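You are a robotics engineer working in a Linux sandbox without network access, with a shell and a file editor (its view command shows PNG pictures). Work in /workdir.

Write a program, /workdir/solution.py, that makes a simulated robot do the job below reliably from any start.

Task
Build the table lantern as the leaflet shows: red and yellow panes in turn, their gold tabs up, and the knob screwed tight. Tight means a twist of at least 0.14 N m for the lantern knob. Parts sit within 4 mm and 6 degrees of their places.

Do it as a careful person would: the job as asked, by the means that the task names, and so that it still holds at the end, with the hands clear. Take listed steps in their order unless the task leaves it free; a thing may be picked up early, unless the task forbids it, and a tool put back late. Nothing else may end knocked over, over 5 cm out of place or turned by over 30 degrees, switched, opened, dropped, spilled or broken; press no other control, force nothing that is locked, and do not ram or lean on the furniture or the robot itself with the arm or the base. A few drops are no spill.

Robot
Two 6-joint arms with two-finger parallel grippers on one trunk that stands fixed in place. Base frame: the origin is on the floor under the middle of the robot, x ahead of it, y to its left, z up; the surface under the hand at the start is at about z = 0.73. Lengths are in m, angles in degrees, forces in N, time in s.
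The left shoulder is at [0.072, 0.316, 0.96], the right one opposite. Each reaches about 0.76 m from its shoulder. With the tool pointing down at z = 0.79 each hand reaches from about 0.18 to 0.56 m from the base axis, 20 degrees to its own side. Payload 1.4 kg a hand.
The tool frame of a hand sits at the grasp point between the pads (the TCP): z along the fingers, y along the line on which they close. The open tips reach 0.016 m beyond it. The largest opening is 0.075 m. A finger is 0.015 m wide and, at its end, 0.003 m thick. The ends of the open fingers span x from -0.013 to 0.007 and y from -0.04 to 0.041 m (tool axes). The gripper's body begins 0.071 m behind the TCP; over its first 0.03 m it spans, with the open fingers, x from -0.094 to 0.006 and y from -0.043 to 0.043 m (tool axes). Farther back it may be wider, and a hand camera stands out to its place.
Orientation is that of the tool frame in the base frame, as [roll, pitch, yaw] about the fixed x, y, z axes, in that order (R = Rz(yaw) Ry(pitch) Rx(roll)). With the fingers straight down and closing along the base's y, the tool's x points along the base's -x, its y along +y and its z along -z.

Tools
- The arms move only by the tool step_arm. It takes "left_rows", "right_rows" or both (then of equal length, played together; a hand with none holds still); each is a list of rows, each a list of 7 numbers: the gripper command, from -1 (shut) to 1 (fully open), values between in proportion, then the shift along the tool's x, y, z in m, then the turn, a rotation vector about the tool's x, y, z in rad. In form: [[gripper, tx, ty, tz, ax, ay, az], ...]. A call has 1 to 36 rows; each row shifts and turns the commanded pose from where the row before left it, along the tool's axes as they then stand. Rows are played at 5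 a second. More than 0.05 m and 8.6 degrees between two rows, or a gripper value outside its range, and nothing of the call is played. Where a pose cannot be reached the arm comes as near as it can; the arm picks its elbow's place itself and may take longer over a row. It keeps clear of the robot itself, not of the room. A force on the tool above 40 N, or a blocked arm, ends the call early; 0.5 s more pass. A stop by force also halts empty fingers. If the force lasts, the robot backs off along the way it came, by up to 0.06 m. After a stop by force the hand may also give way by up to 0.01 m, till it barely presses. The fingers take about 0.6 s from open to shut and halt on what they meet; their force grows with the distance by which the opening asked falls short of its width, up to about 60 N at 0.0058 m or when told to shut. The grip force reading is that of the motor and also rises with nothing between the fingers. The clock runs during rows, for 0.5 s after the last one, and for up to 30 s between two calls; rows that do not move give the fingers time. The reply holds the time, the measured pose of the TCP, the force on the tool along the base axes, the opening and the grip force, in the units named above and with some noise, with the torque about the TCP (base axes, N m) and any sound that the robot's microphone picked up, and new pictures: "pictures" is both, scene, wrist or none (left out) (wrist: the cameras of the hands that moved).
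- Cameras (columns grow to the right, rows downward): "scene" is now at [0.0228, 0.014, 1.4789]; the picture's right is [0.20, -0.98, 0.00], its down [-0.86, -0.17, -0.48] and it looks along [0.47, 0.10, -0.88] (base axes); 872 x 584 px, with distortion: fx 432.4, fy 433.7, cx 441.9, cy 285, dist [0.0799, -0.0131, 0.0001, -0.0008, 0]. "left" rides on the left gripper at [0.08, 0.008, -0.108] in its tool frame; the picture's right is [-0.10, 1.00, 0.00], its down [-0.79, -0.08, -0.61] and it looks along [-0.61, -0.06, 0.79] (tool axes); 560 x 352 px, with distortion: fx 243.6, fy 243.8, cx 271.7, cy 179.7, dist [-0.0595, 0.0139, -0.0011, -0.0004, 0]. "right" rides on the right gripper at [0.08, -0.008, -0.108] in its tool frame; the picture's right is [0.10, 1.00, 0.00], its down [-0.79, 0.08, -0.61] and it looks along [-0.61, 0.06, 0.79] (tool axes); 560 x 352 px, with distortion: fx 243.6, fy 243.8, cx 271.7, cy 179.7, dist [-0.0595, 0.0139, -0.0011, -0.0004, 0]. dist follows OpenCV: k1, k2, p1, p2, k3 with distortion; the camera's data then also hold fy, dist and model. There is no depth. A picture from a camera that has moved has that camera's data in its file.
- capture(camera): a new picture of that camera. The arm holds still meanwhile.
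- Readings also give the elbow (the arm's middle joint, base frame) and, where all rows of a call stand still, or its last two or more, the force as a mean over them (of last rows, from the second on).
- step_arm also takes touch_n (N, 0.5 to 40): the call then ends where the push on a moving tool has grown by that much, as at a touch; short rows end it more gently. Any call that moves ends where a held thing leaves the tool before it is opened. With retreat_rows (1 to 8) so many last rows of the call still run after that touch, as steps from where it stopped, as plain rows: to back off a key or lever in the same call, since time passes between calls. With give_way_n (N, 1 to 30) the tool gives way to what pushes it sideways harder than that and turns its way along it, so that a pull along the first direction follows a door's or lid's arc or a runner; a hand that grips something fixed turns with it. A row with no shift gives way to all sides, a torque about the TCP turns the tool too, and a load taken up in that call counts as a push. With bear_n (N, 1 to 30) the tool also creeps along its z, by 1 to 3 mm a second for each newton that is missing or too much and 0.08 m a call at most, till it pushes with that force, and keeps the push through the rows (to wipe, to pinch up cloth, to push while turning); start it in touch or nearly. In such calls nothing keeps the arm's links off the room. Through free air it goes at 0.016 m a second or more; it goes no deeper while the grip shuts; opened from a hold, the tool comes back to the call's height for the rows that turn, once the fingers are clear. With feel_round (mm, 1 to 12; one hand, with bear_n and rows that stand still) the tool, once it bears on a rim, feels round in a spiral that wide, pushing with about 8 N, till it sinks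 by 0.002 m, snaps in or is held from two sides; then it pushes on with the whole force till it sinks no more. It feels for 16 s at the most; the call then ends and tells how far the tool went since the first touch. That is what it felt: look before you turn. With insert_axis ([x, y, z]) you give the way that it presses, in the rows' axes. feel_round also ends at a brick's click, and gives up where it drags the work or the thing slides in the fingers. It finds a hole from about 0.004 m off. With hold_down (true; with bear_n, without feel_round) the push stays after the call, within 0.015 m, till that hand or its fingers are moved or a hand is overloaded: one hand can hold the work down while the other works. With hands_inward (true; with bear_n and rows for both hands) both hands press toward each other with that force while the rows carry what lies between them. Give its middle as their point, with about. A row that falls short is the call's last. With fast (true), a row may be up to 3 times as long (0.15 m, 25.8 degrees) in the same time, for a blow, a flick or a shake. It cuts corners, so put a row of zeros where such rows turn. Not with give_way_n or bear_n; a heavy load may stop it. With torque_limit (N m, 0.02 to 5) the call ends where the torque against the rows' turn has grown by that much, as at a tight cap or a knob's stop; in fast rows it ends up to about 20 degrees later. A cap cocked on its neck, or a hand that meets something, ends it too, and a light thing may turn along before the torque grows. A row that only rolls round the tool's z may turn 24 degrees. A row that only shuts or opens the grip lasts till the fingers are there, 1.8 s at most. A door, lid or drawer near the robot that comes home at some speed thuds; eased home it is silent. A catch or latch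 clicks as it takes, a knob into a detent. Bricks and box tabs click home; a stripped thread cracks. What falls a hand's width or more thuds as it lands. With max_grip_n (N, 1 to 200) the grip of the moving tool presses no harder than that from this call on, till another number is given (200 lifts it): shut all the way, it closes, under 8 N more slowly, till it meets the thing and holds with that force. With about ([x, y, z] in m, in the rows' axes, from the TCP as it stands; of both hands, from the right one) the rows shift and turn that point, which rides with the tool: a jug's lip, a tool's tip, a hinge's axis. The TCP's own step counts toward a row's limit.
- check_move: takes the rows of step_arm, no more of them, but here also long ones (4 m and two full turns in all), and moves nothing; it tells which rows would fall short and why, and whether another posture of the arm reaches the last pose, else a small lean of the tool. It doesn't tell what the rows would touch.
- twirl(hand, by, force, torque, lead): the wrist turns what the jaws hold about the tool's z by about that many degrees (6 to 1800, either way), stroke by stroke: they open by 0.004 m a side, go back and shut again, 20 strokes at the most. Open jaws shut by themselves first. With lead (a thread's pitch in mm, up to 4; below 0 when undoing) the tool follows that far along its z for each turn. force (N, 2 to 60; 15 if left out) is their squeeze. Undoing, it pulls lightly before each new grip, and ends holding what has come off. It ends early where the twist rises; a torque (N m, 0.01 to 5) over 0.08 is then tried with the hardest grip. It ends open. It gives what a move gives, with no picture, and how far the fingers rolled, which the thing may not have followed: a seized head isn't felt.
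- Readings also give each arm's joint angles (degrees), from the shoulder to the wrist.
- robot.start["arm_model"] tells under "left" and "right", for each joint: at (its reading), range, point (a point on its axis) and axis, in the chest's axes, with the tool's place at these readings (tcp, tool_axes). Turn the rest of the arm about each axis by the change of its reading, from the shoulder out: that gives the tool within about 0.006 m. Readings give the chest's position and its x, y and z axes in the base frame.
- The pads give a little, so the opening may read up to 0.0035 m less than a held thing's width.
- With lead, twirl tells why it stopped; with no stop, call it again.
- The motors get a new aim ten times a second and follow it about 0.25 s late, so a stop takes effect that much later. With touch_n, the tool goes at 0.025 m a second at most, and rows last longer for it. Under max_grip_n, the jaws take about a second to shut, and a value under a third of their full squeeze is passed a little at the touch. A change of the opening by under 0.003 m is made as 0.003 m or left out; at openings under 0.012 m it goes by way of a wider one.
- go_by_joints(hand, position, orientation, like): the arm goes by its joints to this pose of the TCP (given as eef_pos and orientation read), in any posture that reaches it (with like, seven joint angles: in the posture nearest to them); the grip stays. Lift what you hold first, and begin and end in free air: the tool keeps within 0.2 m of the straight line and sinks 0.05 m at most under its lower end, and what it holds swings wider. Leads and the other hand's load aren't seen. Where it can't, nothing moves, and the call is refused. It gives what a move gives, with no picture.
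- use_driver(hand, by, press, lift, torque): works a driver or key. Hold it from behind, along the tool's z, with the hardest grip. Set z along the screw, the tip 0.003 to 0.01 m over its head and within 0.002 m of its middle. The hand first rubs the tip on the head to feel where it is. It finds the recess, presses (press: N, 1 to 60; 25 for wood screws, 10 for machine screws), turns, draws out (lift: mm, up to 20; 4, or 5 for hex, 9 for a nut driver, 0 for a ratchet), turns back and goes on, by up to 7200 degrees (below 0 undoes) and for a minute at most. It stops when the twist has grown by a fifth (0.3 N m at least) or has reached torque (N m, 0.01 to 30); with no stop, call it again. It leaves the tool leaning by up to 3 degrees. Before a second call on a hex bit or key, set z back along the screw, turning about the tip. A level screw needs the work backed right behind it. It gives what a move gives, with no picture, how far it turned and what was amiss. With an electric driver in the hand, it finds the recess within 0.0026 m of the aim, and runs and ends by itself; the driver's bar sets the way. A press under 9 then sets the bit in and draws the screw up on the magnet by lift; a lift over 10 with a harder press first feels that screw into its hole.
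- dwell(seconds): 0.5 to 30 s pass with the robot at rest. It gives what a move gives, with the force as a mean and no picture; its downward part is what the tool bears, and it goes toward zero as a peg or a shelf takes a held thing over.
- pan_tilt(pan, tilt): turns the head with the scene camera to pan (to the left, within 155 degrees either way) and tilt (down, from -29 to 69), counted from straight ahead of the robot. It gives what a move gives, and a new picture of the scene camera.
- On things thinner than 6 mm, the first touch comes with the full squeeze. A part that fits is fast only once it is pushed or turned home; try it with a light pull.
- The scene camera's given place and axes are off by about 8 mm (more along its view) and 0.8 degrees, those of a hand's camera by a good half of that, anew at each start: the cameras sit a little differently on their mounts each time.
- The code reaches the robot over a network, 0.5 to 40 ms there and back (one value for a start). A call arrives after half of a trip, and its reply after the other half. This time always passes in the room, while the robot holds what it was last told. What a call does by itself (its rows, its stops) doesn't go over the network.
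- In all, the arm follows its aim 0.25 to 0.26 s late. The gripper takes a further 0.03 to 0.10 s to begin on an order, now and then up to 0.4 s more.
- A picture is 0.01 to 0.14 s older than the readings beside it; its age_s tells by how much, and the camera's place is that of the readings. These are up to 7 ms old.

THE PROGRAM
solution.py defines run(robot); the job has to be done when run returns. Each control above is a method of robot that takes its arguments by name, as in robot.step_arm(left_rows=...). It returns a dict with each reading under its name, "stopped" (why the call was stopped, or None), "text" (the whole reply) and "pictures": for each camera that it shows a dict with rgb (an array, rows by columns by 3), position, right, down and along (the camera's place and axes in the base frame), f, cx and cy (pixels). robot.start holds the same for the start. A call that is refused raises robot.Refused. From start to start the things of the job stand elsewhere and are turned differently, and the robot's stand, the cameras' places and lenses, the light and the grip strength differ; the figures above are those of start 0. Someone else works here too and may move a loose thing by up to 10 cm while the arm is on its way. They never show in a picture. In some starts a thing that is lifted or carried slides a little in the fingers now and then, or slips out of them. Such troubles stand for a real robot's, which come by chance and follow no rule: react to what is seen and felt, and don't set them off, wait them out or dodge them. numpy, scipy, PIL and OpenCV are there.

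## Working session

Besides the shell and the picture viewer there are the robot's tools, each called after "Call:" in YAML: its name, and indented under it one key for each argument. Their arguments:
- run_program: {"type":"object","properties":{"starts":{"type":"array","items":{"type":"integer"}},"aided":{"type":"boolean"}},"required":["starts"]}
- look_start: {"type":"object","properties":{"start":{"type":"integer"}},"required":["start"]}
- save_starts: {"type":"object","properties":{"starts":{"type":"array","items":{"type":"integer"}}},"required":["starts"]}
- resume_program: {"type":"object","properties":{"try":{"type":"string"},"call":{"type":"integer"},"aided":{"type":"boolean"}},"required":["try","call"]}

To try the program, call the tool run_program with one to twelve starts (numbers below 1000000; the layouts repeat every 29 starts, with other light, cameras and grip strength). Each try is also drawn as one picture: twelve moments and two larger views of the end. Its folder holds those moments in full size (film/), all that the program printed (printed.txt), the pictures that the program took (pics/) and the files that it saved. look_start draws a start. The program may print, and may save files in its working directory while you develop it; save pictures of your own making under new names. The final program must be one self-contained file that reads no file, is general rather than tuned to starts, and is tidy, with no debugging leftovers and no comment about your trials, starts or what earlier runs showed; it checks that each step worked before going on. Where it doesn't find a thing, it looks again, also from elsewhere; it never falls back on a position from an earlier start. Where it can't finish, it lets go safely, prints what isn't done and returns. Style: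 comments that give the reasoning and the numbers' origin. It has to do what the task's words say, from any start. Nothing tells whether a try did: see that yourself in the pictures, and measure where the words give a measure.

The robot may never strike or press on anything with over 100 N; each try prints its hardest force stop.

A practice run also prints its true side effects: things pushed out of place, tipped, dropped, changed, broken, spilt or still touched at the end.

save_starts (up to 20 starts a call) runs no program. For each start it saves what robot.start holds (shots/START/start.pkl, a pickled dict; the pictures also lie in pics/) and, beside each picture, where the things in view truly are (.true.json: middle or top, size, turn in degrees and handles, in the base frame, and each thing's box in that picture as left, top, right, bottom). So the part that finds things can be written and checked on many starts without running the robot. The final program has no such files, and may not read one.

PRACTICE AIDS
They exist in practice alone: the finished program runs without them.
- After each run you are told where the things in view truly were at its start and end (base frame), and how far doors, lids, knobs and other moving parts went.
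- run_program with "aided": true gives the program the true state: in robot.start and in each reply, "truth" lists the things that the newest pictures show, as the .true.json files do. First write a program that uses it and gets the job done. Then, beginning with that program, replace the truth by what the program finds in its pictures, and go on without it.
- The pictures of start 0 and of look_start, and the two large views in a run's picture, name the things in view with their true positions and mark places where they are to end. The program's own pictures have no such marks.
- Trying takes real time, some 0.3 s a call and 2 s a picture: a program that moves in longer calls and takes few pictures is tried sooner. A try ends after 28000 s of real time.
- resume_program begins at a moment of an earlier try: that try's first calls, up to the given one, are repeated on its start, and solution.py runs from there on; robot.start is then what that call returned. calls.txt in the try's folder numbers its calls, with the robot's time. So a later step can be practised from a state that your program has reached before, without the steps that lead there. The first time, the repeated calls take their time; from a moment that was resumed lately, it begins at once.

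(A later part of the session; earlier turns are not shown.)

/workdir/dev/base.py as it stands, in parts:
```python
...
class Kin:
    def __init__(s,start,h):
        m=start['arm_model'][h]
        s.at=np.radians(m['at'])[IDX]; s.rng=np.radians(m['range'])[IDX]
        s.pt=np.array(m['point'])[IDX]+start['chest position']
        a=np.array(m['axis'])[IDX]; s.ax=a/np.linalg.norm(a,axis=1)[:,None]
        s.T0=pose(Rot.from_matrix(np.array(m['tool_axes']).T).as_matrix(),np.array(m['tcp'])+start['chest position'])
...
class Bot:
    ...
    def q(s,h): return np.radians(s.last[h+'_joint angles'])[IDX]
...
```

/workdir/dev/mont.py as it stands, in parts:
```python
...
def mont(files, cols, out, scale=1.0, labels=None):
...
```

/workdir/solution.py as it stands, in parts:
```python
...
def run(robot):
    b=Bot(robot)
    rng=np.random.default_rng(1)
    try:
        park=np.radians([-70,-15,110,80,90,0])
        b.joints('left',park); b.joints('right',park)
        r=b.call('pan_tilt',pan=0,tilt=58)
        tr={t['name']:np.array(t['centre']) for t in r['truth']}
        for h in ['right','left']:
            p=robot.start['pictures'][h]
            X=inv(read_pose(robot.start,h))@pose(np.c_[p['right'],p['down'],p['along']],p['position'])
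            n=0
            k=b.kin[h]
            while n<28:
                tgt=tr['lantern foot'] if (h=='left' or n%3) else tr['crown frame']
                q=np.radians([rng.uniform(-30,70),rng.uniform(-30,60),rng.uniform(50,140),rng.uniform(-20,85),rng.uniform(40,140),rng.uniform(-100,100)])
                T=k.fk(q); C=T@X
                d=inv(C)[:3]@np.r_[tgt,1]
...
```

```bash
cd /workdir; mkdir -p src; cat > src/a_head.py <<'E'
import cv2
import numpy as np
from scipy.spatial import ConvexHull
from scipy.spatial.transform import Rotation

MM = 0.001
DEG = np.pi / 180
EYE = np.eye(4)
X, Y, Z = np.eye(3)


# ---------------------------------------------------------------- rigid motions

def rot(vector):
    """Rotation matrix of a rotation vector (Rodrigues)."""
    return cv2.Rodrigues(np.asarray(vector, float))[0]


def rotvec(matrix):
    return Rotation.from_matrix(matrix[:3, :3]).as_rotvec()


def pose(place=(0, 0, 0), turn=None):
    """4 x 4 pose from a place and a rotation (matrix or rotation vector)."""
    T = np.eye(4)
    T[:3, 3] = place
    if turn is not None:
        T[:3, :3] = turn if np.ndim(turn) == 2 else rot(turn)
    return T


def inv(T):
    return pose(-T[:3, :3].T @ T[:3, 3], T[:3, :3].T)


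def apply(T, points):
    return np.asarray(points) @ T[:3, :3].T + T[:3, 3]


def nudge(T, step):
    """T shifted and turned by a small step given in its own axes."""
    return T @ pose(step[:3], step[3:])


def gap_between(A, B):
    """Shift and turn, in the outer axes, that take pose A to pose B."""
    return np.r_[B[:3, 3] - A[:3, 3], rotvec(B[:3, :3] @ A[:3, :3].T)]


def unit(v):
    return v / np.linalg.norm(v, axis=-1, keepdims=True)


def heading(angle):
    return np.array([np.cos(angle), np.sin(angle), 0.0])


def yaw_of(T):
    return np.arctan2(T[1, 0], T[0, 0])


def tilt_of(T):
    return np.arccos(np.clip(T[2, 2], -1, 1))


def wrap(angle, period=2 * np.pi):
    return (angle + period / 2) % period - period / 2


E
cat > src/b_shape.py <<'E'
# ---------------------------------------------------------------- shapes

class Shape:
    """A rigid thing: the edges that show in a picture, and convex solids that hide and collide."""

    SPACING = 2.5 * MM      # between edge points: 2 to 4 pixels in a hand camera

    def __init__(self):
        self.points = np.zeros((0, 3))
        self.tangents = np.zeros((0, 3))
        self.lathes = []
        self.planes = np.zeros((0, 4))
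        self.first_plane = []
        self.corners = np.zeros((0, 3))

    def add_edges(self, points, tangents, at):
        self.points = np.vstack([self.points, apply(at, points)])
        self.tangents = np.vstack([self.tangents, tangents @ at[:3, :3].T])

    def line(self, a, b, at=EYE):
        a, b = np.asarray(a, float), np.asarray(b, float)
        count = max(1, int(np.linalg.norm(b - a) / self.SPACING))
        share = (np.arange(count)[:, None] + 0.5) / count
        self.add_edges(a + share * (b - a), np.tile(unit(b - a), (count, 1)), at)

    def loop(self, corners, at=EYE):
        for a, b in zip(corners, np.roll(corners, -1, axis=0)):
            self.line(a, b, at)

    def circle(self, radius, z, at=EYE):
        angle = np.linspace(0, 2 * np.pi, max(12, int(2 * np.pi * radius / self.SPACING)), endpoint=False)
        c, s = np.cos(angle), np.sin(angle)
        self.add_edges(np.c_[radius * c, radius * s, z + 0 * c], np.c_[-s, c, 0 * c], at)

    def solid(self, corners, at=EYE):
        corners = apply(at, corners)
        planes = np.unique(ConvexHull(corners).equations.round(6), axis=0)
        self.first_plane.append(len(self.planes))
        self.planes = np.vstack([self.planes, planes])
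        self.corners = np.vstack([self.corners, corners])

    def prism(self, outline, z0, z1, at=EYE, edges=True):
        low, high = (np.c_[outline, np.full(len(outline), z)] for z in (z0, z1))
        self.solid(np.vstack([low, high]), at)
        if edges:
            self.loop(low, at)
            self.loop(high, at)
            for a, b in zip(low, high):
                self.line(a, b, at)

    def lathe(self, profile, at=EYE):
        """A convex turned body from (radius, z) pairs; its outline depends on the view."""
        self.solid(np.vstack([np.c_[polygon(r, 10), np.full(10, z)] for r, z in profile]), at)
        for (r0, z0), (r1, z1) in zip(profile, profile[1:]):
            count = max(1, int(np.hypot(r1 - r0, z1 - z0) / self.SPACING))
            share = (np.arange(count) + 0.5) / count
            self.lathes.append((at, r0 + share * (r1 - r0), z0 + share * (z1 - z0), (r1 - r0) / (z1 - z0)))

    def edges(self, eye):
        """All edge points and their tangents as seen from a place in the shape's own frame."""
        points, tangents = [self.points], [self.tangents]
        for at, r, z, slope in self.lathes:
            e = apply(inv(at), eye)
            # On the outline the surface normal (cos a, sin a, -slope) is square to the line of sight.
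            cosine = (r + slope * (e[2] - z)) / max(np.hypot(e[0], e[1]), 1e-6)
            ok = np.abs(cosine) < 1
            for side in (-1, 1):
                a = np.arctan2(e[1], e[0]) + side * np.arccos(cosine[ok])
                c, s = np.cos(a), np.sin(a)
                points.append(apply(at, np.c_[r[ok] * c, r[ok] * s, z[ok]]))
                tangents.append(unit(np.c_[slope * c, slope * s, 1 + 0 * c]) @ at[:3, :3].T)
        return np.vstack(points), np.vstack(tangents)

    def hides(self, points, eye, grow):
        """Which of the lines from the points to the eye pass through the shape, grown by so much."""
        if not self.first_plane:
            return np.zeros(len(points), bool)
        normals, offsets = self.planes[:, :3], self.planes[:, 3] - grow
        start = (points @ normals.T + offsets).astype(np.float32)
        change = (normals @ eye + offsets).astype(np.float32) - start
        crossing = -start / np.where(np.abs(change) < 1e-9, 1e-9, change)
        enter = np.maximum.reduceat(np.where(change < 0, crossing, 0), self.first_plane, axis=1)
        leave = np.minimum.reduceat(np.where(change >= 0, crossing, 1), self.first_plane, axis=1)
        return (np.maximum(enter, 0) < np.minimum(leave, 1)).any(axis=1)

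    def distance(self, points):
        """A lower bound of each point's distance from the shape; below 0 inside it."""
        heights = points @ self.planes[:, :3].T + self.planes[:, 3]
        return np.maximum.reduceat(heights, self.first_plane, axis=1).min(axis=1)


def polygon(radius, count=6):
    angle = np.arange(count) * 2 * np.pi / count
    return radius * np.c_[np.cos(angle), np.sin(angle)]


def rectangle(length, width):
    return np.array([[1, 1], [-1, 1], [-1, -1], [1, -1]]) * [length / 2, width / 2]


E
cat > src/d_view.py <<'E'
# ---------------------------------------------------------------- pictures

class View:
    """One picture, with its lens and the edge maps that shapes are matched against."""

    BINS = 8                # edge directions told apart in the coarse search

    def __init__(self, picture):
        self.rgb = picture['rgb'].astype(np.float32) / 255
        self.height, self.width = self.rgb.shape[:2]
        self.focal = np.array([picture['f'], picture.get('fy', picture['f'])])
        self.centre = np.array([picture['cx'], picture['cy']])
        self.dist = np.asarray(picture.get('dist', np.zeros(5)), float)
        axes = np.c_[picture['right'], picture['down'], picture['along']]
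        self.read = pose(picture['position'], Rotation.from_matrix(axes).as_matrix())
        # Edges are located in the picture as it is, but their strength counts against the
        # brightness around them, so that dark wood in shadow weighs like a lit table.
        self.smooth = cv2.GaussianBlur(self.rgb, (0, 0), 0.6)
        self.level = np.sqrt(cv2.GaussianBlur(self.rgb.max(axis=2), (0, 0), 2.0) + 0.05)
        self.maps = {}

    def project(self, points):
        """Pixels of points given in the camera's frame."""
        x, y = np.moveaxis(points[..., :2] / np.maximum(points[..., 2:], 0.01), -1, 0)
        k1, k2, p1, p2, k3 = self.dist
        r2 = np.minimum(x * x + y * y, 3.0)     # the lens formula holds only inside the picture
        radial = 1 + r2 * (k1 + r2 * (k2 + r2 * k3))
        u = x * radial + 2 * p1 * x * y + p2 * (r2 + 2 * x * x)
        v = y * radial + 2 * p2 * x * y + p1 * (r2 + 2 * y * y)
        return np.stack([u, v], axis=-1) * self.focal + self.centre

    def rays(self, pixels):
        """Lines of sight (z = 1) of pixels."""
        matrix = np.array([[self.focal[0], 0, self.centre[0]], [0, self.focal[1], self.centre[1]], [0, 0, 1]])
        flat = cv2.undistortPoints(np.asarray(pixels, float).reshape(-1, 1, 2), matrix, self.dist)[:, 0]
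        return np.c_[flat, np.ones(len(flat))]

    def inside(self, pixels, margin=3):
        return ((pixels > margin) & (pixels < [self.width - 1 - margin, self.height - 1 - margin])).all(axis=-1)

    @staticmethod
    def sample(image, pixels):
        """Image values at a table (rows x columns x 2) of pixels."""
        return cv2.remap(image, pixels.astype(np.float32), None, cv2.INTER_LINEAR, borderMode=cv2.BORDER_REPLICATE)

    def edge_map(self, reach):
        """For each direction, how well an edge runs within about `reach` pixels of each pixel."""
        if reach not in self.maps:
            gx, gy = (cv2.Sobel(self.smooth, cv2.CV_32F, *order, scale=1 / 8) for order in ((1, 0), (0, 1)))
            xx, xy, yy = ((a * b).sum(axis=2) / self.level ** 2 for a, b in ((gx, gx), (gx, gy), (gy, gy)))
            layers = []
            for angle in np.arange(self.BINS) * np.pi / self.BINS:
                c, s = np.cos(angle), np.sin(angle)
                across = np.maximum(c * c * xx + 2 * c * s * xy + s * s * yy, 0)
                layer = (across / (xx + yy + 1e-6)) ** 3 * across / (across + 0.08 ** 2)
                if reach > 1:
                    disc = cv2.getStructuringElement(cv2.MORPH_ELLIPSE, (reach | 1, reach | 1))
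                    layer = cv2.dilate(layer.astype(np.float32), disc)
                layer = cv2.GaussianBlur(layer.astype(np.float32), (0, 0), 0.6 * reach)
                # Clutter has edges everywhere; taking off part of the local mean keeps it from attracting.
                layer -= 0.5 * cv2.GaussianBlur(layer, (0, 0), 2 * reach + 3)
                layer[[0, -1]] = layer[:, [0, -1]] = 0
                layers.append(layer)
            self.maps[reach] = np.array(layers)
        return self.maps[reach]

    def edge_score(self, pixels, normals, reach):
        """Edge-map values at the pixels, for edges with these normals."""
        layer = np.rint(np.arctan2(normals[..., 1], normals[..., 0]) * self.BINS / np.pi).astype(int) % self.BINS
        column = np.clip(pixels[..., 0] + 0.5, 0, self.width - 1).astype(int)
        row = np.clip(pixels[..., 1] + 0.5, 0, self.height - 1).astype(int)
        return self.edge_map(reach)[layer, row, column]

    def nearest_edges(self, pixels, normals, reach):
        """Signed distance along each normal to the likeliest edge, and a weight (0: none there)."""
        step = 0.5
        steps = np.arange(-reach - 1.5, reach + 1.51, step)
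        along = normals[:, ::-1] * [1, -1]
        line = pixels[:, None] + steps[None, :, None] * normals[:, None]
        profile = sum(self.sample(self.smooth, line + t * along[:, None]) for t in (-1, 0, 1)) / 3
        slope = np.linalg.norm(profile[:, 2:] - profile[:, :-2], axis=2) / self.sample(self.level, pixels[:, None])
        before, middle, after = slope[:, :-2], slope[:, 1:-1], slope[:, 2:]
        steps = steps[2:-2]
        merit = middle * ((middle >= before) & (middle > after)) * np.exp(-0.5 * (steps / (0.6 * reach)) ** 2)
        best = (np.arange(len(pixels)), merit.argmax(axis=1))
        bend = np.minimum(before[best] - 2 * middle[best] + after[best], -1e-9)
        distance = steps[best[1]] + step * np.clip(0.5 * (before[best] - after[best]) / bend, -0.5, 0.5)
        # Grain alone gives slopes up to about 0.02.
        weight = np.clip((middle[best] - 0.02) / 0.08, 0, 1) * (merit[best] > 0)
        return distance, weight


def visible_edges(view, shape, T, hiders):
    """The edge points of a shape at T (camera frame) that show: points, tangents in its own frame.

    hiders lists (shape, pose in the camera frame, margin) of all else that may be in the way.
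    """
    eye = inv(T)[:3, 3]
    points, tangents = shape.edges(eye)
    seen = apply(T, points)
    keep = (seen[:, 2] > 0.03) & view.inside(view.project(seen))
    points, tangents = points[keep], tangents[keep]
    for other, place, margin in [(shape, T, -0.3 * MM)] + hiders:
        back = inv(place)
        keep = ~other.hides(apply(back @ T, points), back[:3, 3], margin)
        points, tangents = points[keep], tangents[keep]
    return points, tangents


def edge_pixels(view, T, points, tangents):
    """Pixels, picture normals and foreshortening (pixels per edge point) of edge points."""
    pixels = view.project(apply(T, points))
    along = view.project(apply(T, points + 0.1 * Shape.SPACING * tangents)) - pixels
    length = np.linalg.norm(along, axis=1) + 1e-9
    return pixels, along[:, ::-1] * [1, -1] / length[:, None], 10 * length


E
cat > dev/shapefit.py <<'E'
# offline tools: overlay, simple per-picture fit
import sys,pickle,glob
for f in ['a_head','b_shape','d_view']: exec(open(f'/workdir/src/{f}.py').read())
np.set_printoptions(precision=4,suppress=True,linewidth=170)
def overlay(view,items,box=None,s=4,gamma=0.7,flip=False,hiders=()):
    img=(255*view.rgb**gamma).astype('uint8')[...,::-1]
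    x0,y0,x1,y1=box or (0,0,view.width,view.height)
    x0=max(x0,0);y0=max(y0,0)
    img=cv2.resize(img[y0:y1,x0:x1],None,fx=s,fy=s,interpolation=cv2.INTER_CUBIC)
    for i,(sh,T) in enumerate(items):
        p,t=visible_edges(view,sh,T,[(a,b,-0.0003) for j,(a,b) in enumerate(items) if j!=i]+list(hiders))
        for u in (view.project(apply(T,p))-[x0,y0]+0.5)*s-0.5:
            cv2.circle(img,(int(round(u[0]*8)),int(round(u[1]*8))),8 if s>2 else 4,(0,255,0) if i%2==0 else (255,255,0),-1,cv2.LINE_AA,3)
    return img[::-1,::-1].copy() if flip else img
def search(view,items,sig,hiders=(),rng=np.random.default_rng(0),n=3000):
    """camera pose error search. items: (shape,T_cam). returns left-multiplied correction"""
    P=[];N=[]
    for sh,T in items:
        p,t=visible_edges(view,sh,T,list(hiders)); u,nn,l=edge_pixels(view,T,p,t)
        P.append(apply(T,p));N.append(nn)
    P=np.vstack(P);N=np.vstack(N)
    if len(P)<30: return None
    k=rng.permutation(len(P))[:300];P=P[k];N=N[k]
    xs=rng.normal(size=(n,6))*sig
    for reach,keep in [(9,100),(9,60),(5,40),(5,30),(3,20),(3,20),(1,10),(1,10)]:
        Q=P[None]+xs[:,None,:3]+np.cross(xs[:,None,3:],P[None])
        sc=view.edge_score(view.project(Q),N[None],reach).mean(1)-0.003*((xs/sig)**2).sum(1)
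        el=xs[np.argsort(-sc)[:keep]]
        xs=el[rng.integers(keep,size=1000)]+0.6*(el[rng.integers(keep,size=1000)]-el[rng.integers(keep,size=1000)])
        xs[:keep]=el
    return pose(el[0,:3],el[0,3:]),sc.max()
def measure(view,sh,T,hiders,reach):
    p,t=visible_edges(view,sh,T,hiders)
    if len(p)==0: return p,np.zeros((0,2)),np.zeros((0,2)),np.zeros(0),np.zeros(0)
    u,n,l=edge_pixels(view,T,p,t); d,w=view.nearest_edges(u,n,reach)
    return p,u,n,d,w*np.minimum(l/2.5,1)
def refine(view,items,hiders=(),reaches=(3,3,2,2,1.5,1.5)):
    D=EYE
    for reach in reaches:
        H=np.diag([1/0.01**2]*3+[1/0.05**2]*3);g=np.zeros(6);good=0;tot=0
        for sh,T in items:
            p,u,n,d,w=measure(view,sh,D@T,list(hiders),reach)
            P=apply(D@T,p)
            J=np.stack([((view.project(apply(pose(e[:3],e[3:]),P))-u)*n).sum(1)/1e-5 for e in np.eye(6)*1e-5],1)
            tot+=len(w); good+=((np.abs(d)<0.7)&(w>0.2)).sum()
            w=w/(1+(d/(0.25*reach))**2)
            H+=J.T@(J*w[:,None]); g+=J.T@(w*d)
        x=np.linalg.solve(H,g); D=pose(x[:3],x[3:])@D
    return D,good,tot,H
def pictures(run):
    log=pickle.load(open(f'/workdir/runs/{run}/log.pkl','rb'))
    return log,[(i,c,p,r) for i,(n,kw,r) in enumerate(log) for c,p in r.get('pictures',{}).items()]
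def truth(log):
    T={}
    for n,kw,r in log:
        for t in r.get('truth') or []:
            T[(t['name'],tuple(t['centre']))]=pose([*t['centre'][:2],t['foot_top_z'][0]],[0,0,t['yaw']*DEG])
    return T
E
cat > dev/t1.py <<'E'
exec(open('/workdir/dev/shapefit.py').read())
sys.path.insert(0,'/workdir/dev'); from mont import mont
def crown(R=84,ro=12,ri=5.3,h=12,slot=7,rail=5.5,L=64):
    s=Shape()
    for k in range(6):
        at=pose(heading(k*60*DEG)*R*MM)
        s.lathe([(ro*MM,0),(ro*MM,h*MM)],at); s.circle(ro*MM,h*MM,at); s.circle(ri*MM,h*MM,at); s.circle(ro*MM,0,at)
        for sg in (-1,1):
            a=(k*60+30)*DEG
            s.prism(rectangle(rail*MM,L*MM),0,h*MM,pose(heading(a)*(R*np.cos(30*DEG)+sg*(slot+rail)/2)*MM,[0,0,a]))
    return s
if __name__=='__main__':
    log,pics=pictures('004_start4'); T=truth(log); Tc=[v for k,v in T.items() if k[0]=='crown frame'][0]
    sh=crown(); ims=[]
    for i,c,p,r in pics:
        if c=='right' and i in (8,10,11):
            v=View(p); To=inv(v.read)@Tc
            D,sc=search(v,[(sh,To)],np.array([.004]*3+[.05]*3)); D2,g,t,H=refine(v,[(sh,D@To)]); D=D2@D
            print(i,sc,g,t,D[:3,3],rotvec(D)/DEG)
            u=v.project(apply(D@To,sh.points)); u=u[v.inside(u)]
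            ims.append(overlay(v,[(sh,D@To)],(*(u.min(0)-5).astype(int),*(u.max(0)+5).astype(int)),4))
    mont(ims[:2],2,'/workdir/view/a.png')
E
python3 dev/t1.py
```

```text
8 0.28782667731026096 348 970 [-0.0061  0.0077  0.0007] [ 2.8132  1.8298 -2.1381]
10 0.3099724583729168 487 1266 [-0.0034  0.0045  0.0004] [ 2.4304  1.2015 -2.1365]
11 0.3649369049488869 582 1336 [-0.0007  0.0012 -0.0015] [ 2.0757  1.008  -2.3809]
```

View /workdir/view/a.png

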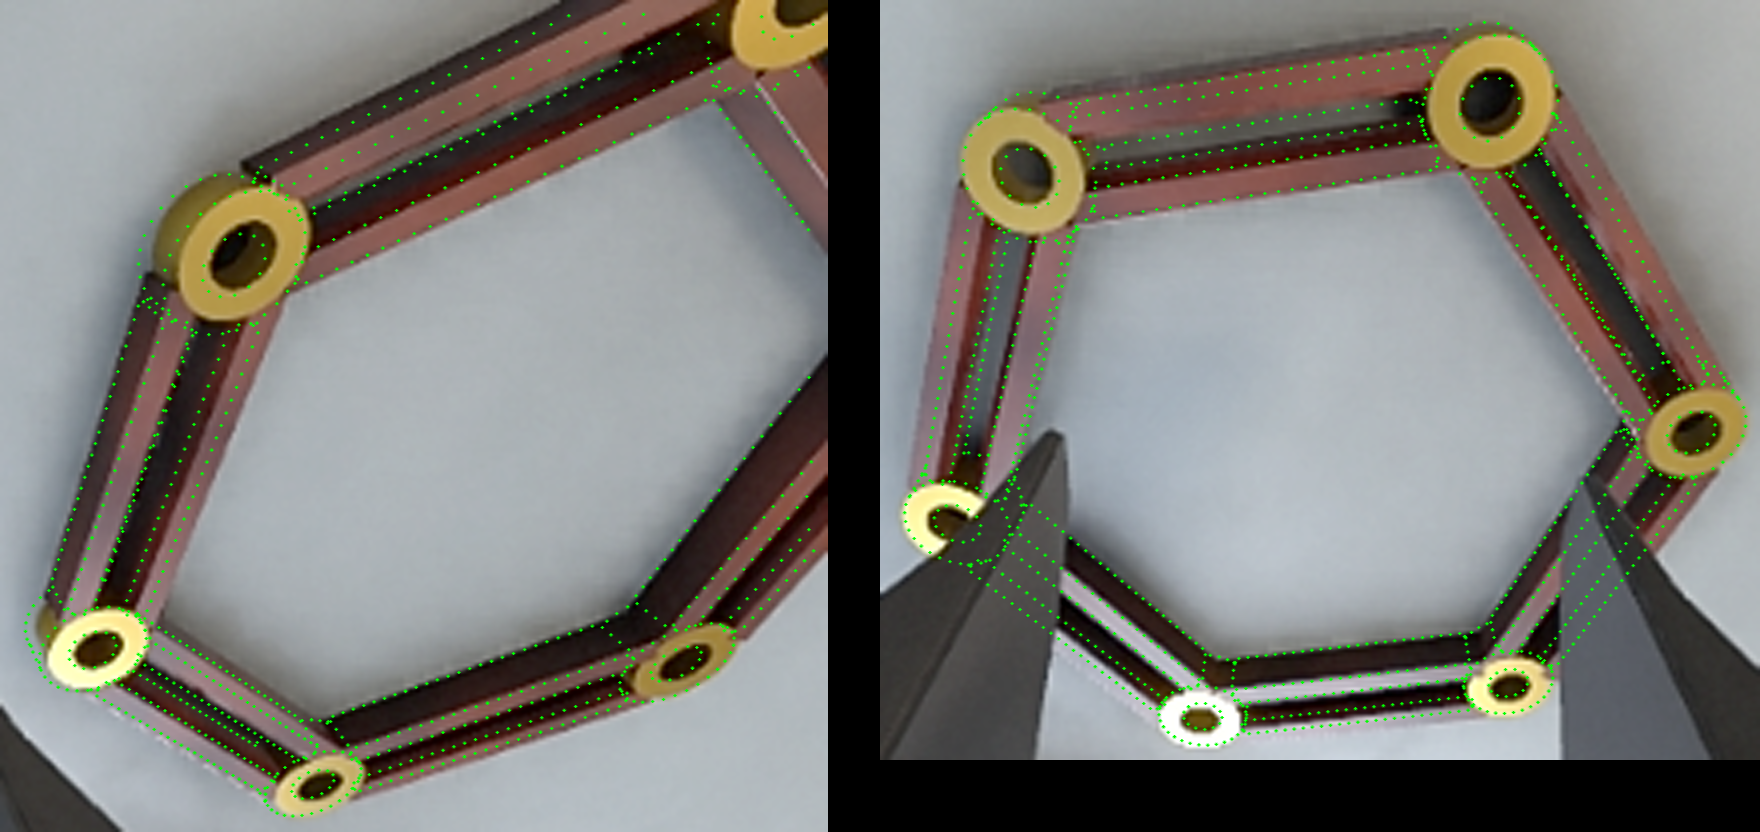

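```bash
cd /workdir; cat >> dev/shapefit.py <<'E'
def vis_idx(view,shape,T,hiders):
    eye=inv(T)[:3,3]; P,t=shape.edges(eye); seen=apply(T,P)
    keep=(seen[:,2]>0.03)&view.inside(view.project(seen))
    for o,pl,m in [(shape,T,-0.3*MM)]+hiders:
        b=inv(pl); keep&=~o.hides(apply(b@T,P),b[:3,3],m)
    return keep,P,t,eye
def dark_mask(view):
    """crude gripper mask for offline work"""
    pts=np.array([[195,138],[212,138],[200,262],[262,266],[262,298],[325,300],[325,150],[342,150],[450,272],[400,352],[120,352],[60,272]],float)
    if view.cam=='left': pts[:,0]=543-pts[:,0]
    m=np.zeros((view.height,view.width),'uint8'); cv2.fillPoly(m,[pts.astype(int)],1)
    return cv2.dilate(m,np.ones((21,21),'uint8'))>0
def fit_shape(make,par,free,obs,reaches=(3,2,2,1.5,1.5,1.5),fixpose=False,sig=3.0):
    """obs: list of [view,T_cam_obj]; refines poses and the free parameters"""
    par={k:v+1.234e-4 for k,v in par.items()}; par0=dict(par)
    for reach in reaches:
        sh=make(**par); shp=[make(**{**par,k:par[k]+1e-5}) for k in free]; nf=len(free)
        S=np.eye(nf)/sig**2; b=np.array([par0[k]-par[k] for k in free])/sig**2; st=[]; q=[]
        for o in obs:
            v,T=o[:2]; keep,P,t,eye=vis_idx(v,sh,T,o[2] if len(o)>2 else [])
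            if getattr(v,'mask',None) is not None:
                u=np.clip(v.project(apply(T,P)).astype(int),0,[v.width-1,v.height-1]); keep&=~v.mask[u[:,1],u[:,0]]
            u,n,l=edge_pixels(v,T,P[keep],t[keep]); d,w=v.nearest_edges(u,n,reach)
            q.append(((np.abs(d)<0.6)&(w>0.2)).mean())
            w=w*np.minimum(l/2.5,1)/(1+(d/(0.25*reach))**2)
            C=apply(T,P[keep])
            Jp=np.stack([((v.project(apply(pose(e[:3],e[3:]),C))-u)*n).sum(1)/1e-5 for e in np.eye(6)*1e-5],1)
            Js=np.stack([((v.project(apply(T,s2.edges(eye)[0][keep]))-u)*n).sum(1)/1e-5 if len(s2.edges(eye)[0])==len(P) else 0*d for s2 in shp],1) if nf else np.zeros((len(d),0))
            A=Jp.T@(Jp*w[:,None])+np.diag([1/0.003**2]*3+[1/0.02**2]*3)*(1e8 if fixpose else 1); B=Jp.T@(Js*w[:,None]); g=Jp.T@(w*d)
            S+=Js.T@(Js*w[:,None])-B.T@np.linalg.solve(A,B); b+=Js.T@(w*d)-B.T@np.linalg.solve(A,g); st.append((A,B,g))
        x=np.linalg.solve(S,b) if nf else np.zeros(0)
        for k,dx in zip(free,x): par[k]+=dx
        for o,(A,B,g) in zip(obs,st):
            y=np.linalg.solve(A,g-B@x); o[1]=pose(y[:3],y[3:])@o[1]
    print({k:round(float(v),2) for k,v in par.items()},np.round(q,2)[:20])
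    return par
def rectify(view,T,x0,x1,y0,y1,z=0,s=10,gamma=0.7,grid=5):
    xs=np.arange(x0*s,x1*s)/s; ys=np.arange(y1*s,y0*s,-1)/s
    G=np.stack(np.broadcast_arrays(xs[None],ys[:,None],z),-1)*MM
    img=cv2.remap(view.rgb,view.project(apply(T,G)).astype(np.float32),None,cv2.INTER_CUBIC)
    img=np.ascontiguousarray((255*np.clip(img,0,1)**gamma).astype('uint8')[...,::-1])
    for x in range(int(np.ceil(x0/grid))*grid,int(x1),grid):
        for y in range(int(np.ceil(y0/grid))*grid,int(y1)+1,grid):
            cv2.circle(img,(int((x-x0)*s),int((y1-y)*s)),1,(0,255,0),-1)
        if x%(2*grid)==0: cv2.putText(img,str(x),(int((x-x0)*s)-8,12),0,0.4,(255,255,0),1)
    for y in range(int(np.ceil(y0/2/grid))*2*grid,int(y1),2*grid): cv2.putText(img,str(y),(0,int((y1-y)*s)+4),0,0.4,(255,255,0),1)
    return img
def getview(p,c):
    v=View(p); v.cam=c; v.mask=dark_mask(v) if c!='scene' else None; return v
E
cat > dev/t1.py <<'E'
exec(open('/workdir/dev/shapefit.py').read())
sys.path.insert(0,'/workdir/dev'); from mont import mont
def rings(R=85,ro=11,ri=5.3,h=12):
    s=Shape()
    for k in range(6):
        at=pose(heading(k*60*DEG)*R*MM); s.circle(ro*MM,h*MM,at); s.circle(ri*MM,h*MM,at)
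    return s
def frings(R=85,ro=11,h=40,rc=24,hc=36):
    s=Shape()
    for k in range(6):
        at=pose(heading(k*60*DEG)*R*MM); s.circle(ro*MM,h*MM,at)
    return s
log,pics=pictures('004_start4'); T=truth(log); Tc=[v for k,v in T.items() if k[0]=='crown frame'][0]; Tf=[v for k,v in T.items() if k[0]=='lantern foot'][0]
D0=pose([-.002,.003,0],np.array([2.2,1.1,-2.2])*DEG)
obs=[];fobs=[]
for i,c,p,r in pics:
    if c=='right' and i in (8,10,11):
        v=getview(p,c); To=D0@inv(v.read)@Tc
        D,sc=search(v,[(rings(),To)],np.array([.004]*3+[.02]*3)); obs.append([v,D@To])
    if c=='right' and i in (15,16,17):
        v=getview(p,c); To=D0@inv(v.read)@Tf
        D,sc=search(v,[(frings(),To)],np.array([.004]*3+[.02]*3)); fobs.append([v,D@To])
fit_shape(rings,dict(R=85,ro=11,ri=5.3,h=12),['ro','ri'],obs)
fit_shape(frings,dict(R=85,ro=11,h=40),['ro'],fobs)
ims=[]
def nearside(T):
    e=inv(T)[:3,3]; a=np.round((np.arctan2(e[1],e[0])-30*DEG)/(60*DEG))*60*DEG+30*DEG
    return T@pose([0,0,0],[0,0,a+90*DEG])
for v,T in obs[:2]: ims.append(rectify(v,nearside(T),-60,60,-100,-50,12,8)); print(inv(nearside(T))[:3,3])
for v,T in fobs[:2]: ims.append(rectify(v,nearside(T),-60,60,-100,-50,40,8)); print(inv(nearside(T))[:3,3])
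for v,T in fobs[2:]: ims.append(rectify(v,nearside(T),-60,60,-110,-60,40,8)); print(inv(nearside(T))[:3,3]); ims.append(rectify(v,nearside(T)@pose([0,-.0736,0],[90*DEG,0,0]),-60,60,-5,45,0,8))
mont(ims,2,'/workdir/view/a.png')
pickle.dump([[o[1] for o in obs],[o[1] for o in fobs]],open('/workdir/dev/t1.pkl','wb'))
E
python3 dev/t1.py
```

```text
{'R': 85.0, 'ro': 11.01, 'ri': 5.5, 'h': 12.0} [0.97 0.97 0.99]
{'R': 85.0, 'ro': 11.04, 'h': 40.0} [0.99 1.   0.99]
[-0.086  -0.1742  0.1883]
[-0.0176 -0.1197  0.1948]
[-0.0112 -0.1721  0.2299]
[-0.0023 -0.1441  0.2406]
[-0.0134 -0.2078  0.1835]
```

View /workdir/view/a.png

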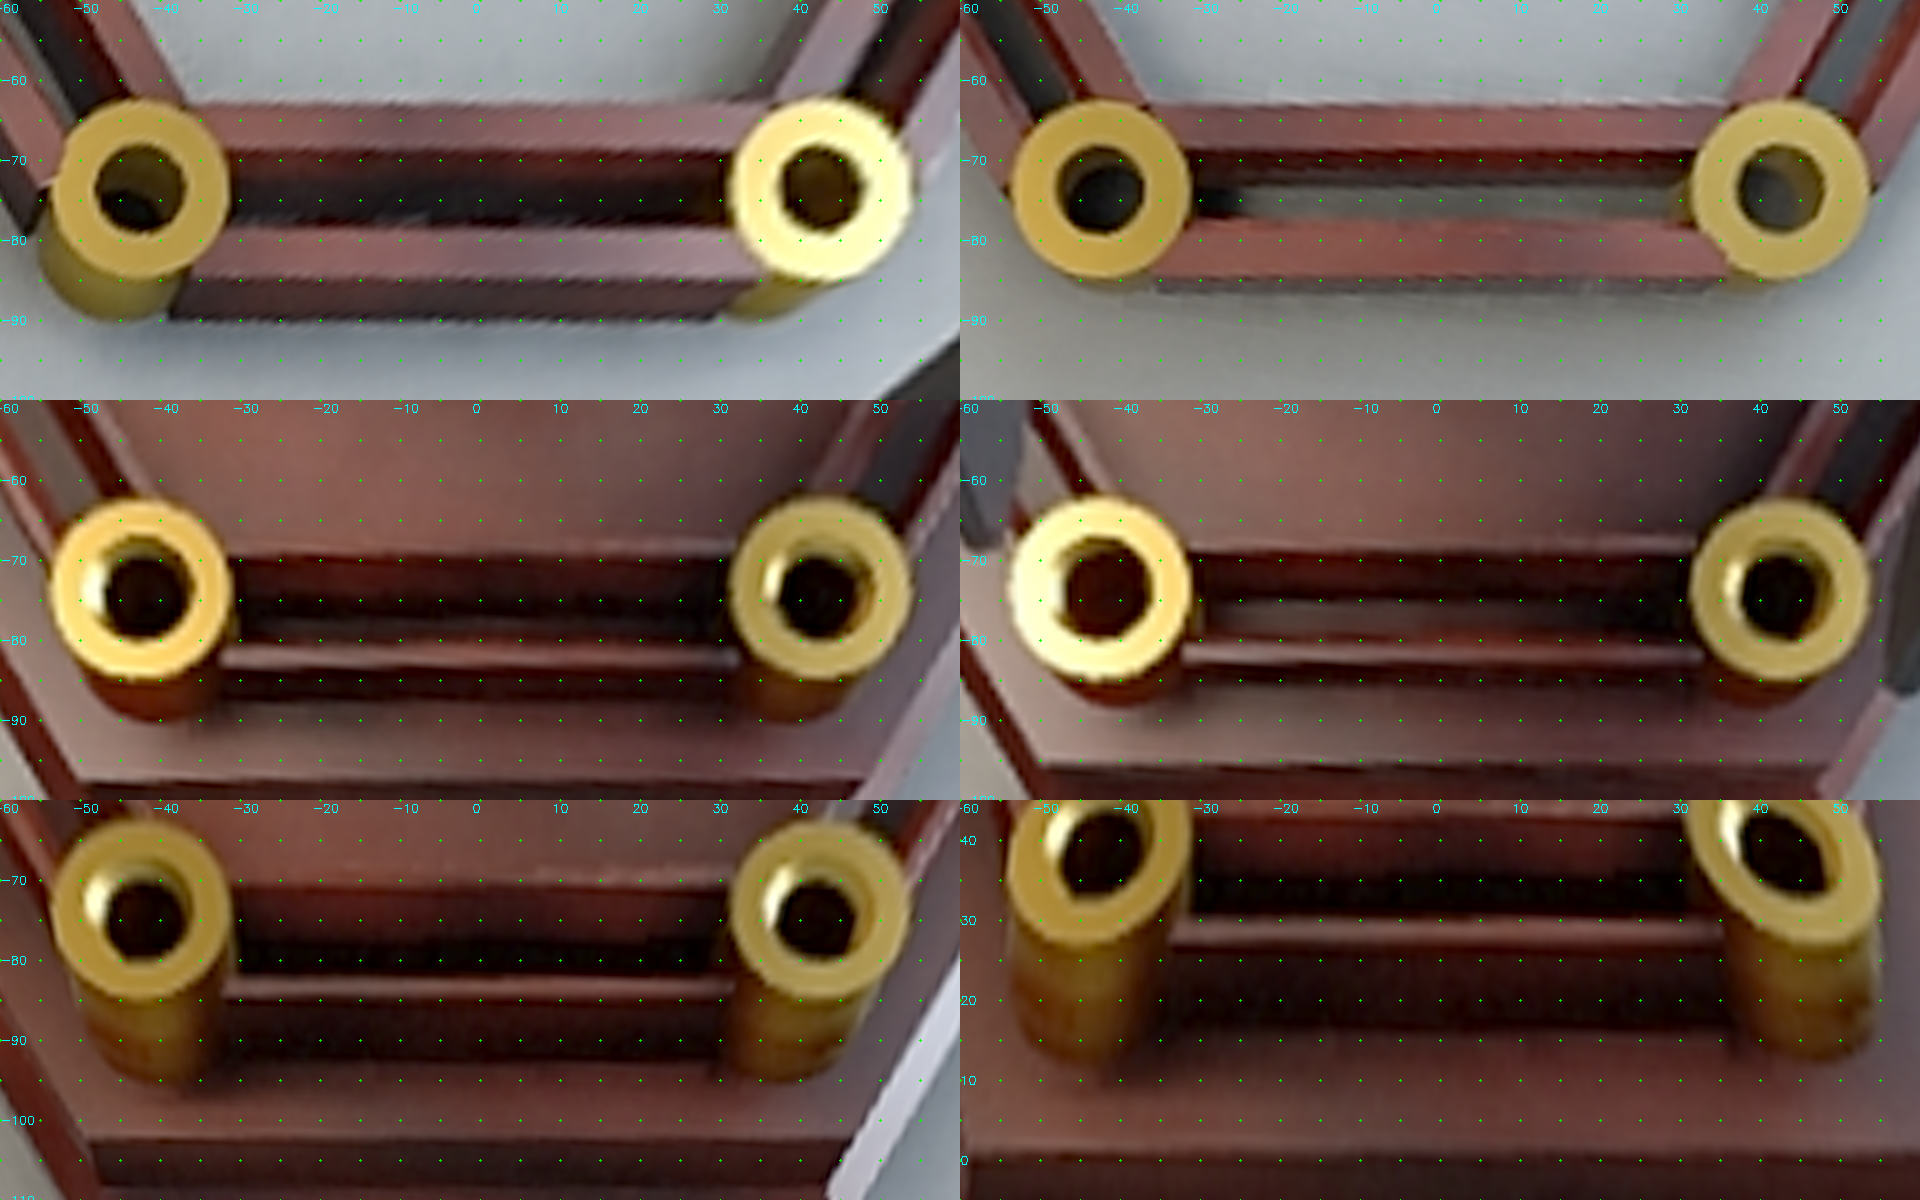

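```bash
cd /workdir; cat > dev/models.py <<'E'
AP=85*np.cos(30*DEG)
def side(k): a=(k*60+30)*DEG; return pose(heading(a)*AP*MM,[0,0,a])
def crown(ro=11,ri=5.5,h=12,a=3,b=5,c=11,ch=2,L=37):
    s=Shape()
    for k in range(6):
        at=pose(heading(k*60*DEG)*85*MM)
        s.lathe([(ro*MM,0),(ro*MM,h*MM)],at); s.circle(ro*MM,h*MM,at); s.circle(ri*MM,h*MM,at); s.circle(ro*MM,0,at)
        for sg in (-1,1):
            prof=[(a,0),(a,h-ch),(b,h),(c,h),(c,0)]
            s.solid(np.array([(sg*x,y,z) for x,z in prof for y in(-L,L)])*MM,side(k))
            for x,z in [(a,0),(b,h),(c,h),(c,0)]: s.line(np.array([sg*x,-31,z])*MM,np.array([sg*x,31,z])*MM,side(k))
    return s
def foot(R1=112,h1=10,R2=104,h2=22,ro=11,rc=7.3,ri=5.2,hc=2,a=3,b=5,c=7,hr=36,co=24,cc=22,ci=20,ch=36):
    s=Shape()
    s.prism(polygon(R1*MM),0,h1*MM); s.prism(polygon(R2*MM),h1*MM,h2*MM)
    s.lathe([(co*MM,h2*MM),(co*MM,ch*MM)]); s.circle(co*MM,ch*MM); s.circle(ci*MM,(ch-2)*MM)
    for k in range(6):
        at=pose(heading(k*60*DEG)*85*MM)
        s.lathe([(ro*MM,h2*MM),(ro*MM,40*MM)],at); s.circle(ro*MM,40*MM,at)
        for sg in (-1,1):
            prof=[(a,h2),(a,hr-2),(b,hr),(c,hr),(c,h2)]
            s.solid(np.array([(sg*x,y,z) for x,z in prof for y in(-34,34)])*MM,side(k))
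            for x,z in [(b,hr),(c,hr),(c,h2)]: s.line(np.array([sg*x,-31,z])*MM,np.array([sg*x,31,z])*MM,side(k))
    return s
E
cat > dev/t2.py <<'E'
exec(open('/workdir/dev/shapefit.py').read()); exec(open('/workdir/dev/models.py').read())
sys.path.insert(0,'/workdir/dev'); from mont import mont
import inspect
def defaults(f): return {k:v.default for k,v in inspect.signature(f).parameters.items()}
log,pics=pictures('004_start4'); A,B=pickle.load(open('/workdir/dev/t1.pkl','rb'))
V={i:getview(p,c) for i,c,p,r in pics if c=='right'}
obs=[[V[i],T] for i,T in zip((8,10,11),A)]; fobs=[[V[i],T] for i,T in zip((15,16,17),B)]
fit_shape(crown,defaults(crown),['a','b','c'],obs)
fit_shape(foot,defaults(foot),[],fobs,reaches=())  if 0 else None
def nearside(T):
    e=inv(T)[:3,3]; a=np.round((np.arctan2(e[1],e[0])-30*DEG)/(60*DEG))*60*DEG+30*DEG
    return T@pose([0,0,0],[0,0,a+90*DEG])
par=fit_shape(foot,defaults(foot),['h1','R2','h2','b','c','hr','co','ci','ch'],fobs,reaches=(4,4,3,3,2,2,1.5,1.5))
sh=foot(**par); ims=[]
for v,T in fobs[1:]:
    u=v.project(apply(T,sh.points)); u=u[v.inside(u)]
    ims.append(overlay(v,[(sh,T)],(*(u.min(0)-5).astype(int),*(u.max(0)+5).astype(int)),5,flip=True))
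mont(ims,2,'/workdir/view/a.png')
E
python3 dev/t2.py
```

```text
{'ro': 11.0, 'ri': 5.5, 'h': 12.0, 'a': 3.25, 'b': 5.08, 'c': 10.9, 'ch': 2.0, 'L': 37.0} [0.91 0.91 0.89]
{'R1': 112.0, 'h1': 11.55, 'R2': 106.01, 'h2': 25.52, 'ro': 11.0, 'rc': 7.3, 'ri': 5.2, 'hc': 2.0, 'a': 3.0, 'b': 6.04, 'c': 8.04, 'hr': 36.56, 'co': 24.5, 'cc': 22.0, 'ci': 20.0, 'ch': 37.65} [0.83 0.83 0.78]
```

View /workdir/view/a.png

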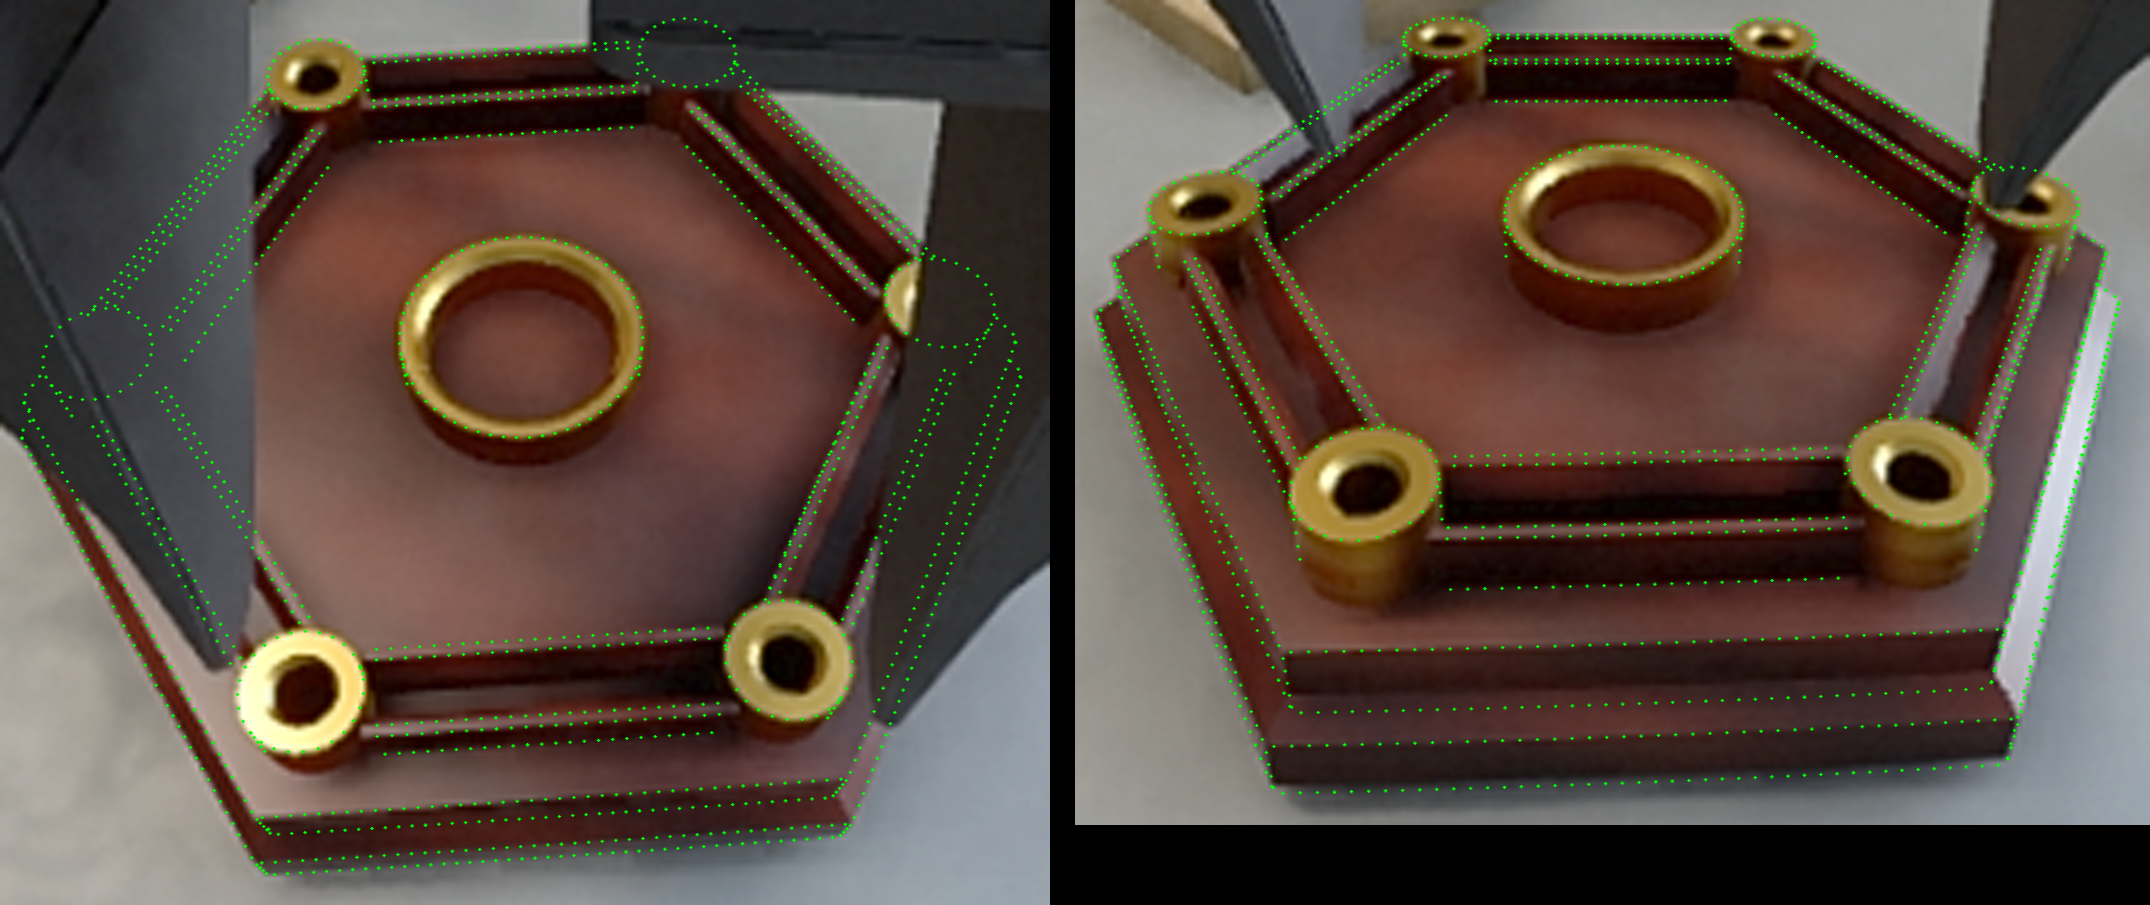

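```bash
cd /workdir; python3 - <<'E'
s=open('dev/models.py').read()
s=s.replace("def foot(R1=112,h1=10,R2=104,h2=22,ro=11,rc=7.3,ri=5.2,hc=2,a=3,b=5,c=7,hr=36,co=24,cc=22,ci=20,ch=36):","def foot(R1=112,h0=0,h1=11,hb=15,R2=106,h2=26,ro=11,a=3,b=6,c=8,hr=37,co=24.5,ch=38):")
s=s.replace("s.prism(polygon(R1*MM),0,h1*MM); s.prism(polygon(R2*MM),h1*MM,h2*MM)","s.prism(polygon(R1*MM),h0*MM,h1*MM); s.prism(polygon(R2*MM),hb*MM,h2*MM)").replace("; s.circle(ci*MM,(ch-2)*MM)","")
s=s.replace("a=3,b=5,c=11,ch=2,L=37","a=3.2,b=5.1,c=11,ch=2,L=37")
s+='''
import inspect
def defaults(f): return {k:v.default for k,v in inspect.signature(f).parameters.items()}
'''
open('dev/models.py','w').write(s)
E
cat > dev/t3.py <<'E'
exec(open('/workdir/dev/shapefit.py').read()); exec(open('/workdir/dev/models.py').read())
F=foot();C=crown()
class Mask:
    def __init__(s,v): s.v=v
    def hides(s,P,eye,m):
        u=np.clip(s.v.project(P).astype(int),0,[s.v.width-1,s.v.height-1]); return s.v.mask[u[:,1],u[:,0]]
res={}
for run in sys.argv[1:]:
    log,pics=pictures(run); T=truth(log); Tc=[v for k,v in T.items() if k[0]=='crown frame'][0]; Tf=[v for k,v in T.items() if k[0]=='lantern foot'][0]
    out=[]
    for i,c,p,r in pics:
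        if c=='scene' or r[c+'_finger_gap']<0.07: continue
        v=getview(p,c); items=[(F,inv(v.read)@Tf),(C,inv(v.read)@Tc)]; hid=[(Mask(v),EYE,0)]
        best=None
        for trial in range(2):
            s=search(v,items,np.array([.005]*3+[.05]*3),hid,n=6000)
            if s is None: break
            D=s[0]; it=[]
            for sh,To in items:
                D2,g,t,H=refine(v,[(sh,D@To)],hid); it.append((D2@D@To,g,t,H))
            q=sum(x[1] for x in it)/max(1,sum(x[2] for x in it))
            if best is None or q>best[0]: best=(q,it,D)
            if q>0.7: break
        if best is None: continue
        q,it,D=best
        print(i,c,'q %.2f'%q,[(x[1],x[2]) for x in it],(rotvec(D)/DEG).round(1))
        out.append((i,c,v.read,r,it))
    pickle.dump((Tf,Tc,out),open(f'/workdir/dev/pnp_{run}.pkl','wb'))
E
(time python3 dev/t3.py 005_start27 > /tmp/o27) 2>&1 | grep real & python3 dev/t3.py 005_start28 > /tmp/o28; wait; sed 's/np.int64//g' /tmp/o28 | awk 'NR%4==0'
```

```text
real	1m24.832s
5 right q 0.89 [((1054), 1221), ((662), 699)] [-0.8  0.5  2.5]
9 right q 0.76 [((986), 1342), ((260), 294)] [-0.9 -3.2  0.2]
14 right q 0.89 [((87), 160), ((968), 1026)] [ 1.2 -0.5 -0.2]
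18 right q 0.78 [((1090), 1393), ((16), 17)] [-1.  -0.4 -1. ]
22 right q 0.83 [((1188), 1434), ((0), 0)] [-1.3 -2.2 -0.5]
27 right q 0.79 [((864), 1267), ((949), 1025)] [ 1.8 -1.4 -0.3]
31 right q 0.80 [((1272), 1583), ((6), 6)] [-2.4 -1.4  1.6]
36 right q 0.89 [((1114), 1246), ((410), 472)] [-0.5  0.5  2.1]
40 right q 0.84 [((482), 635), ((821), 916)] [ 0.3 -2.1 -0.8]
44 right q 0.88 [((158), 165), ((763), 877)] [-0.9 -0.6  0.4]
82 right q 0.85 [((1191), 1407), ((225), 262)] [-2.3 -0.6  1.5]
87 left q 0.84 [((1298), 1539), ((0), 0)] [-0.1 -0.5  0.5]
91 left q 0.90 [((971), 1107), ((428), 448)] [-0.8  0.3  1.1]
96 left q 0.84 [((980), 1208), ((996), 1153)] [ 0.2 -1.7  0.2]
100 left q 0.84 [((1226), 1454), ((0), 0)] [ 0.2 -1.   0.6]
105 left q 0.87 [((1101), 1295), ((616), 670)] [-0.2 -0.6  0.6]
109 left q 0.84 [((1187), 1436), ((124), 133)] [ 0.1 -0.7  0.5]
113 left q 0.77 [((1055), 1411), ((303), 364)] [-0.4  0.6  1.3]
118 left q 0.89 [((934), 1055), ((0), 0)] [ 0.8 -0.3  0.4]
122 left q 0.85 [((982), 1218), ((730), 791)] [-0.2 -1.   0.2]
127 left q 0.81 [((1119), 1396), ((35), 36)] [-0.3 -0.1  0.7]
```

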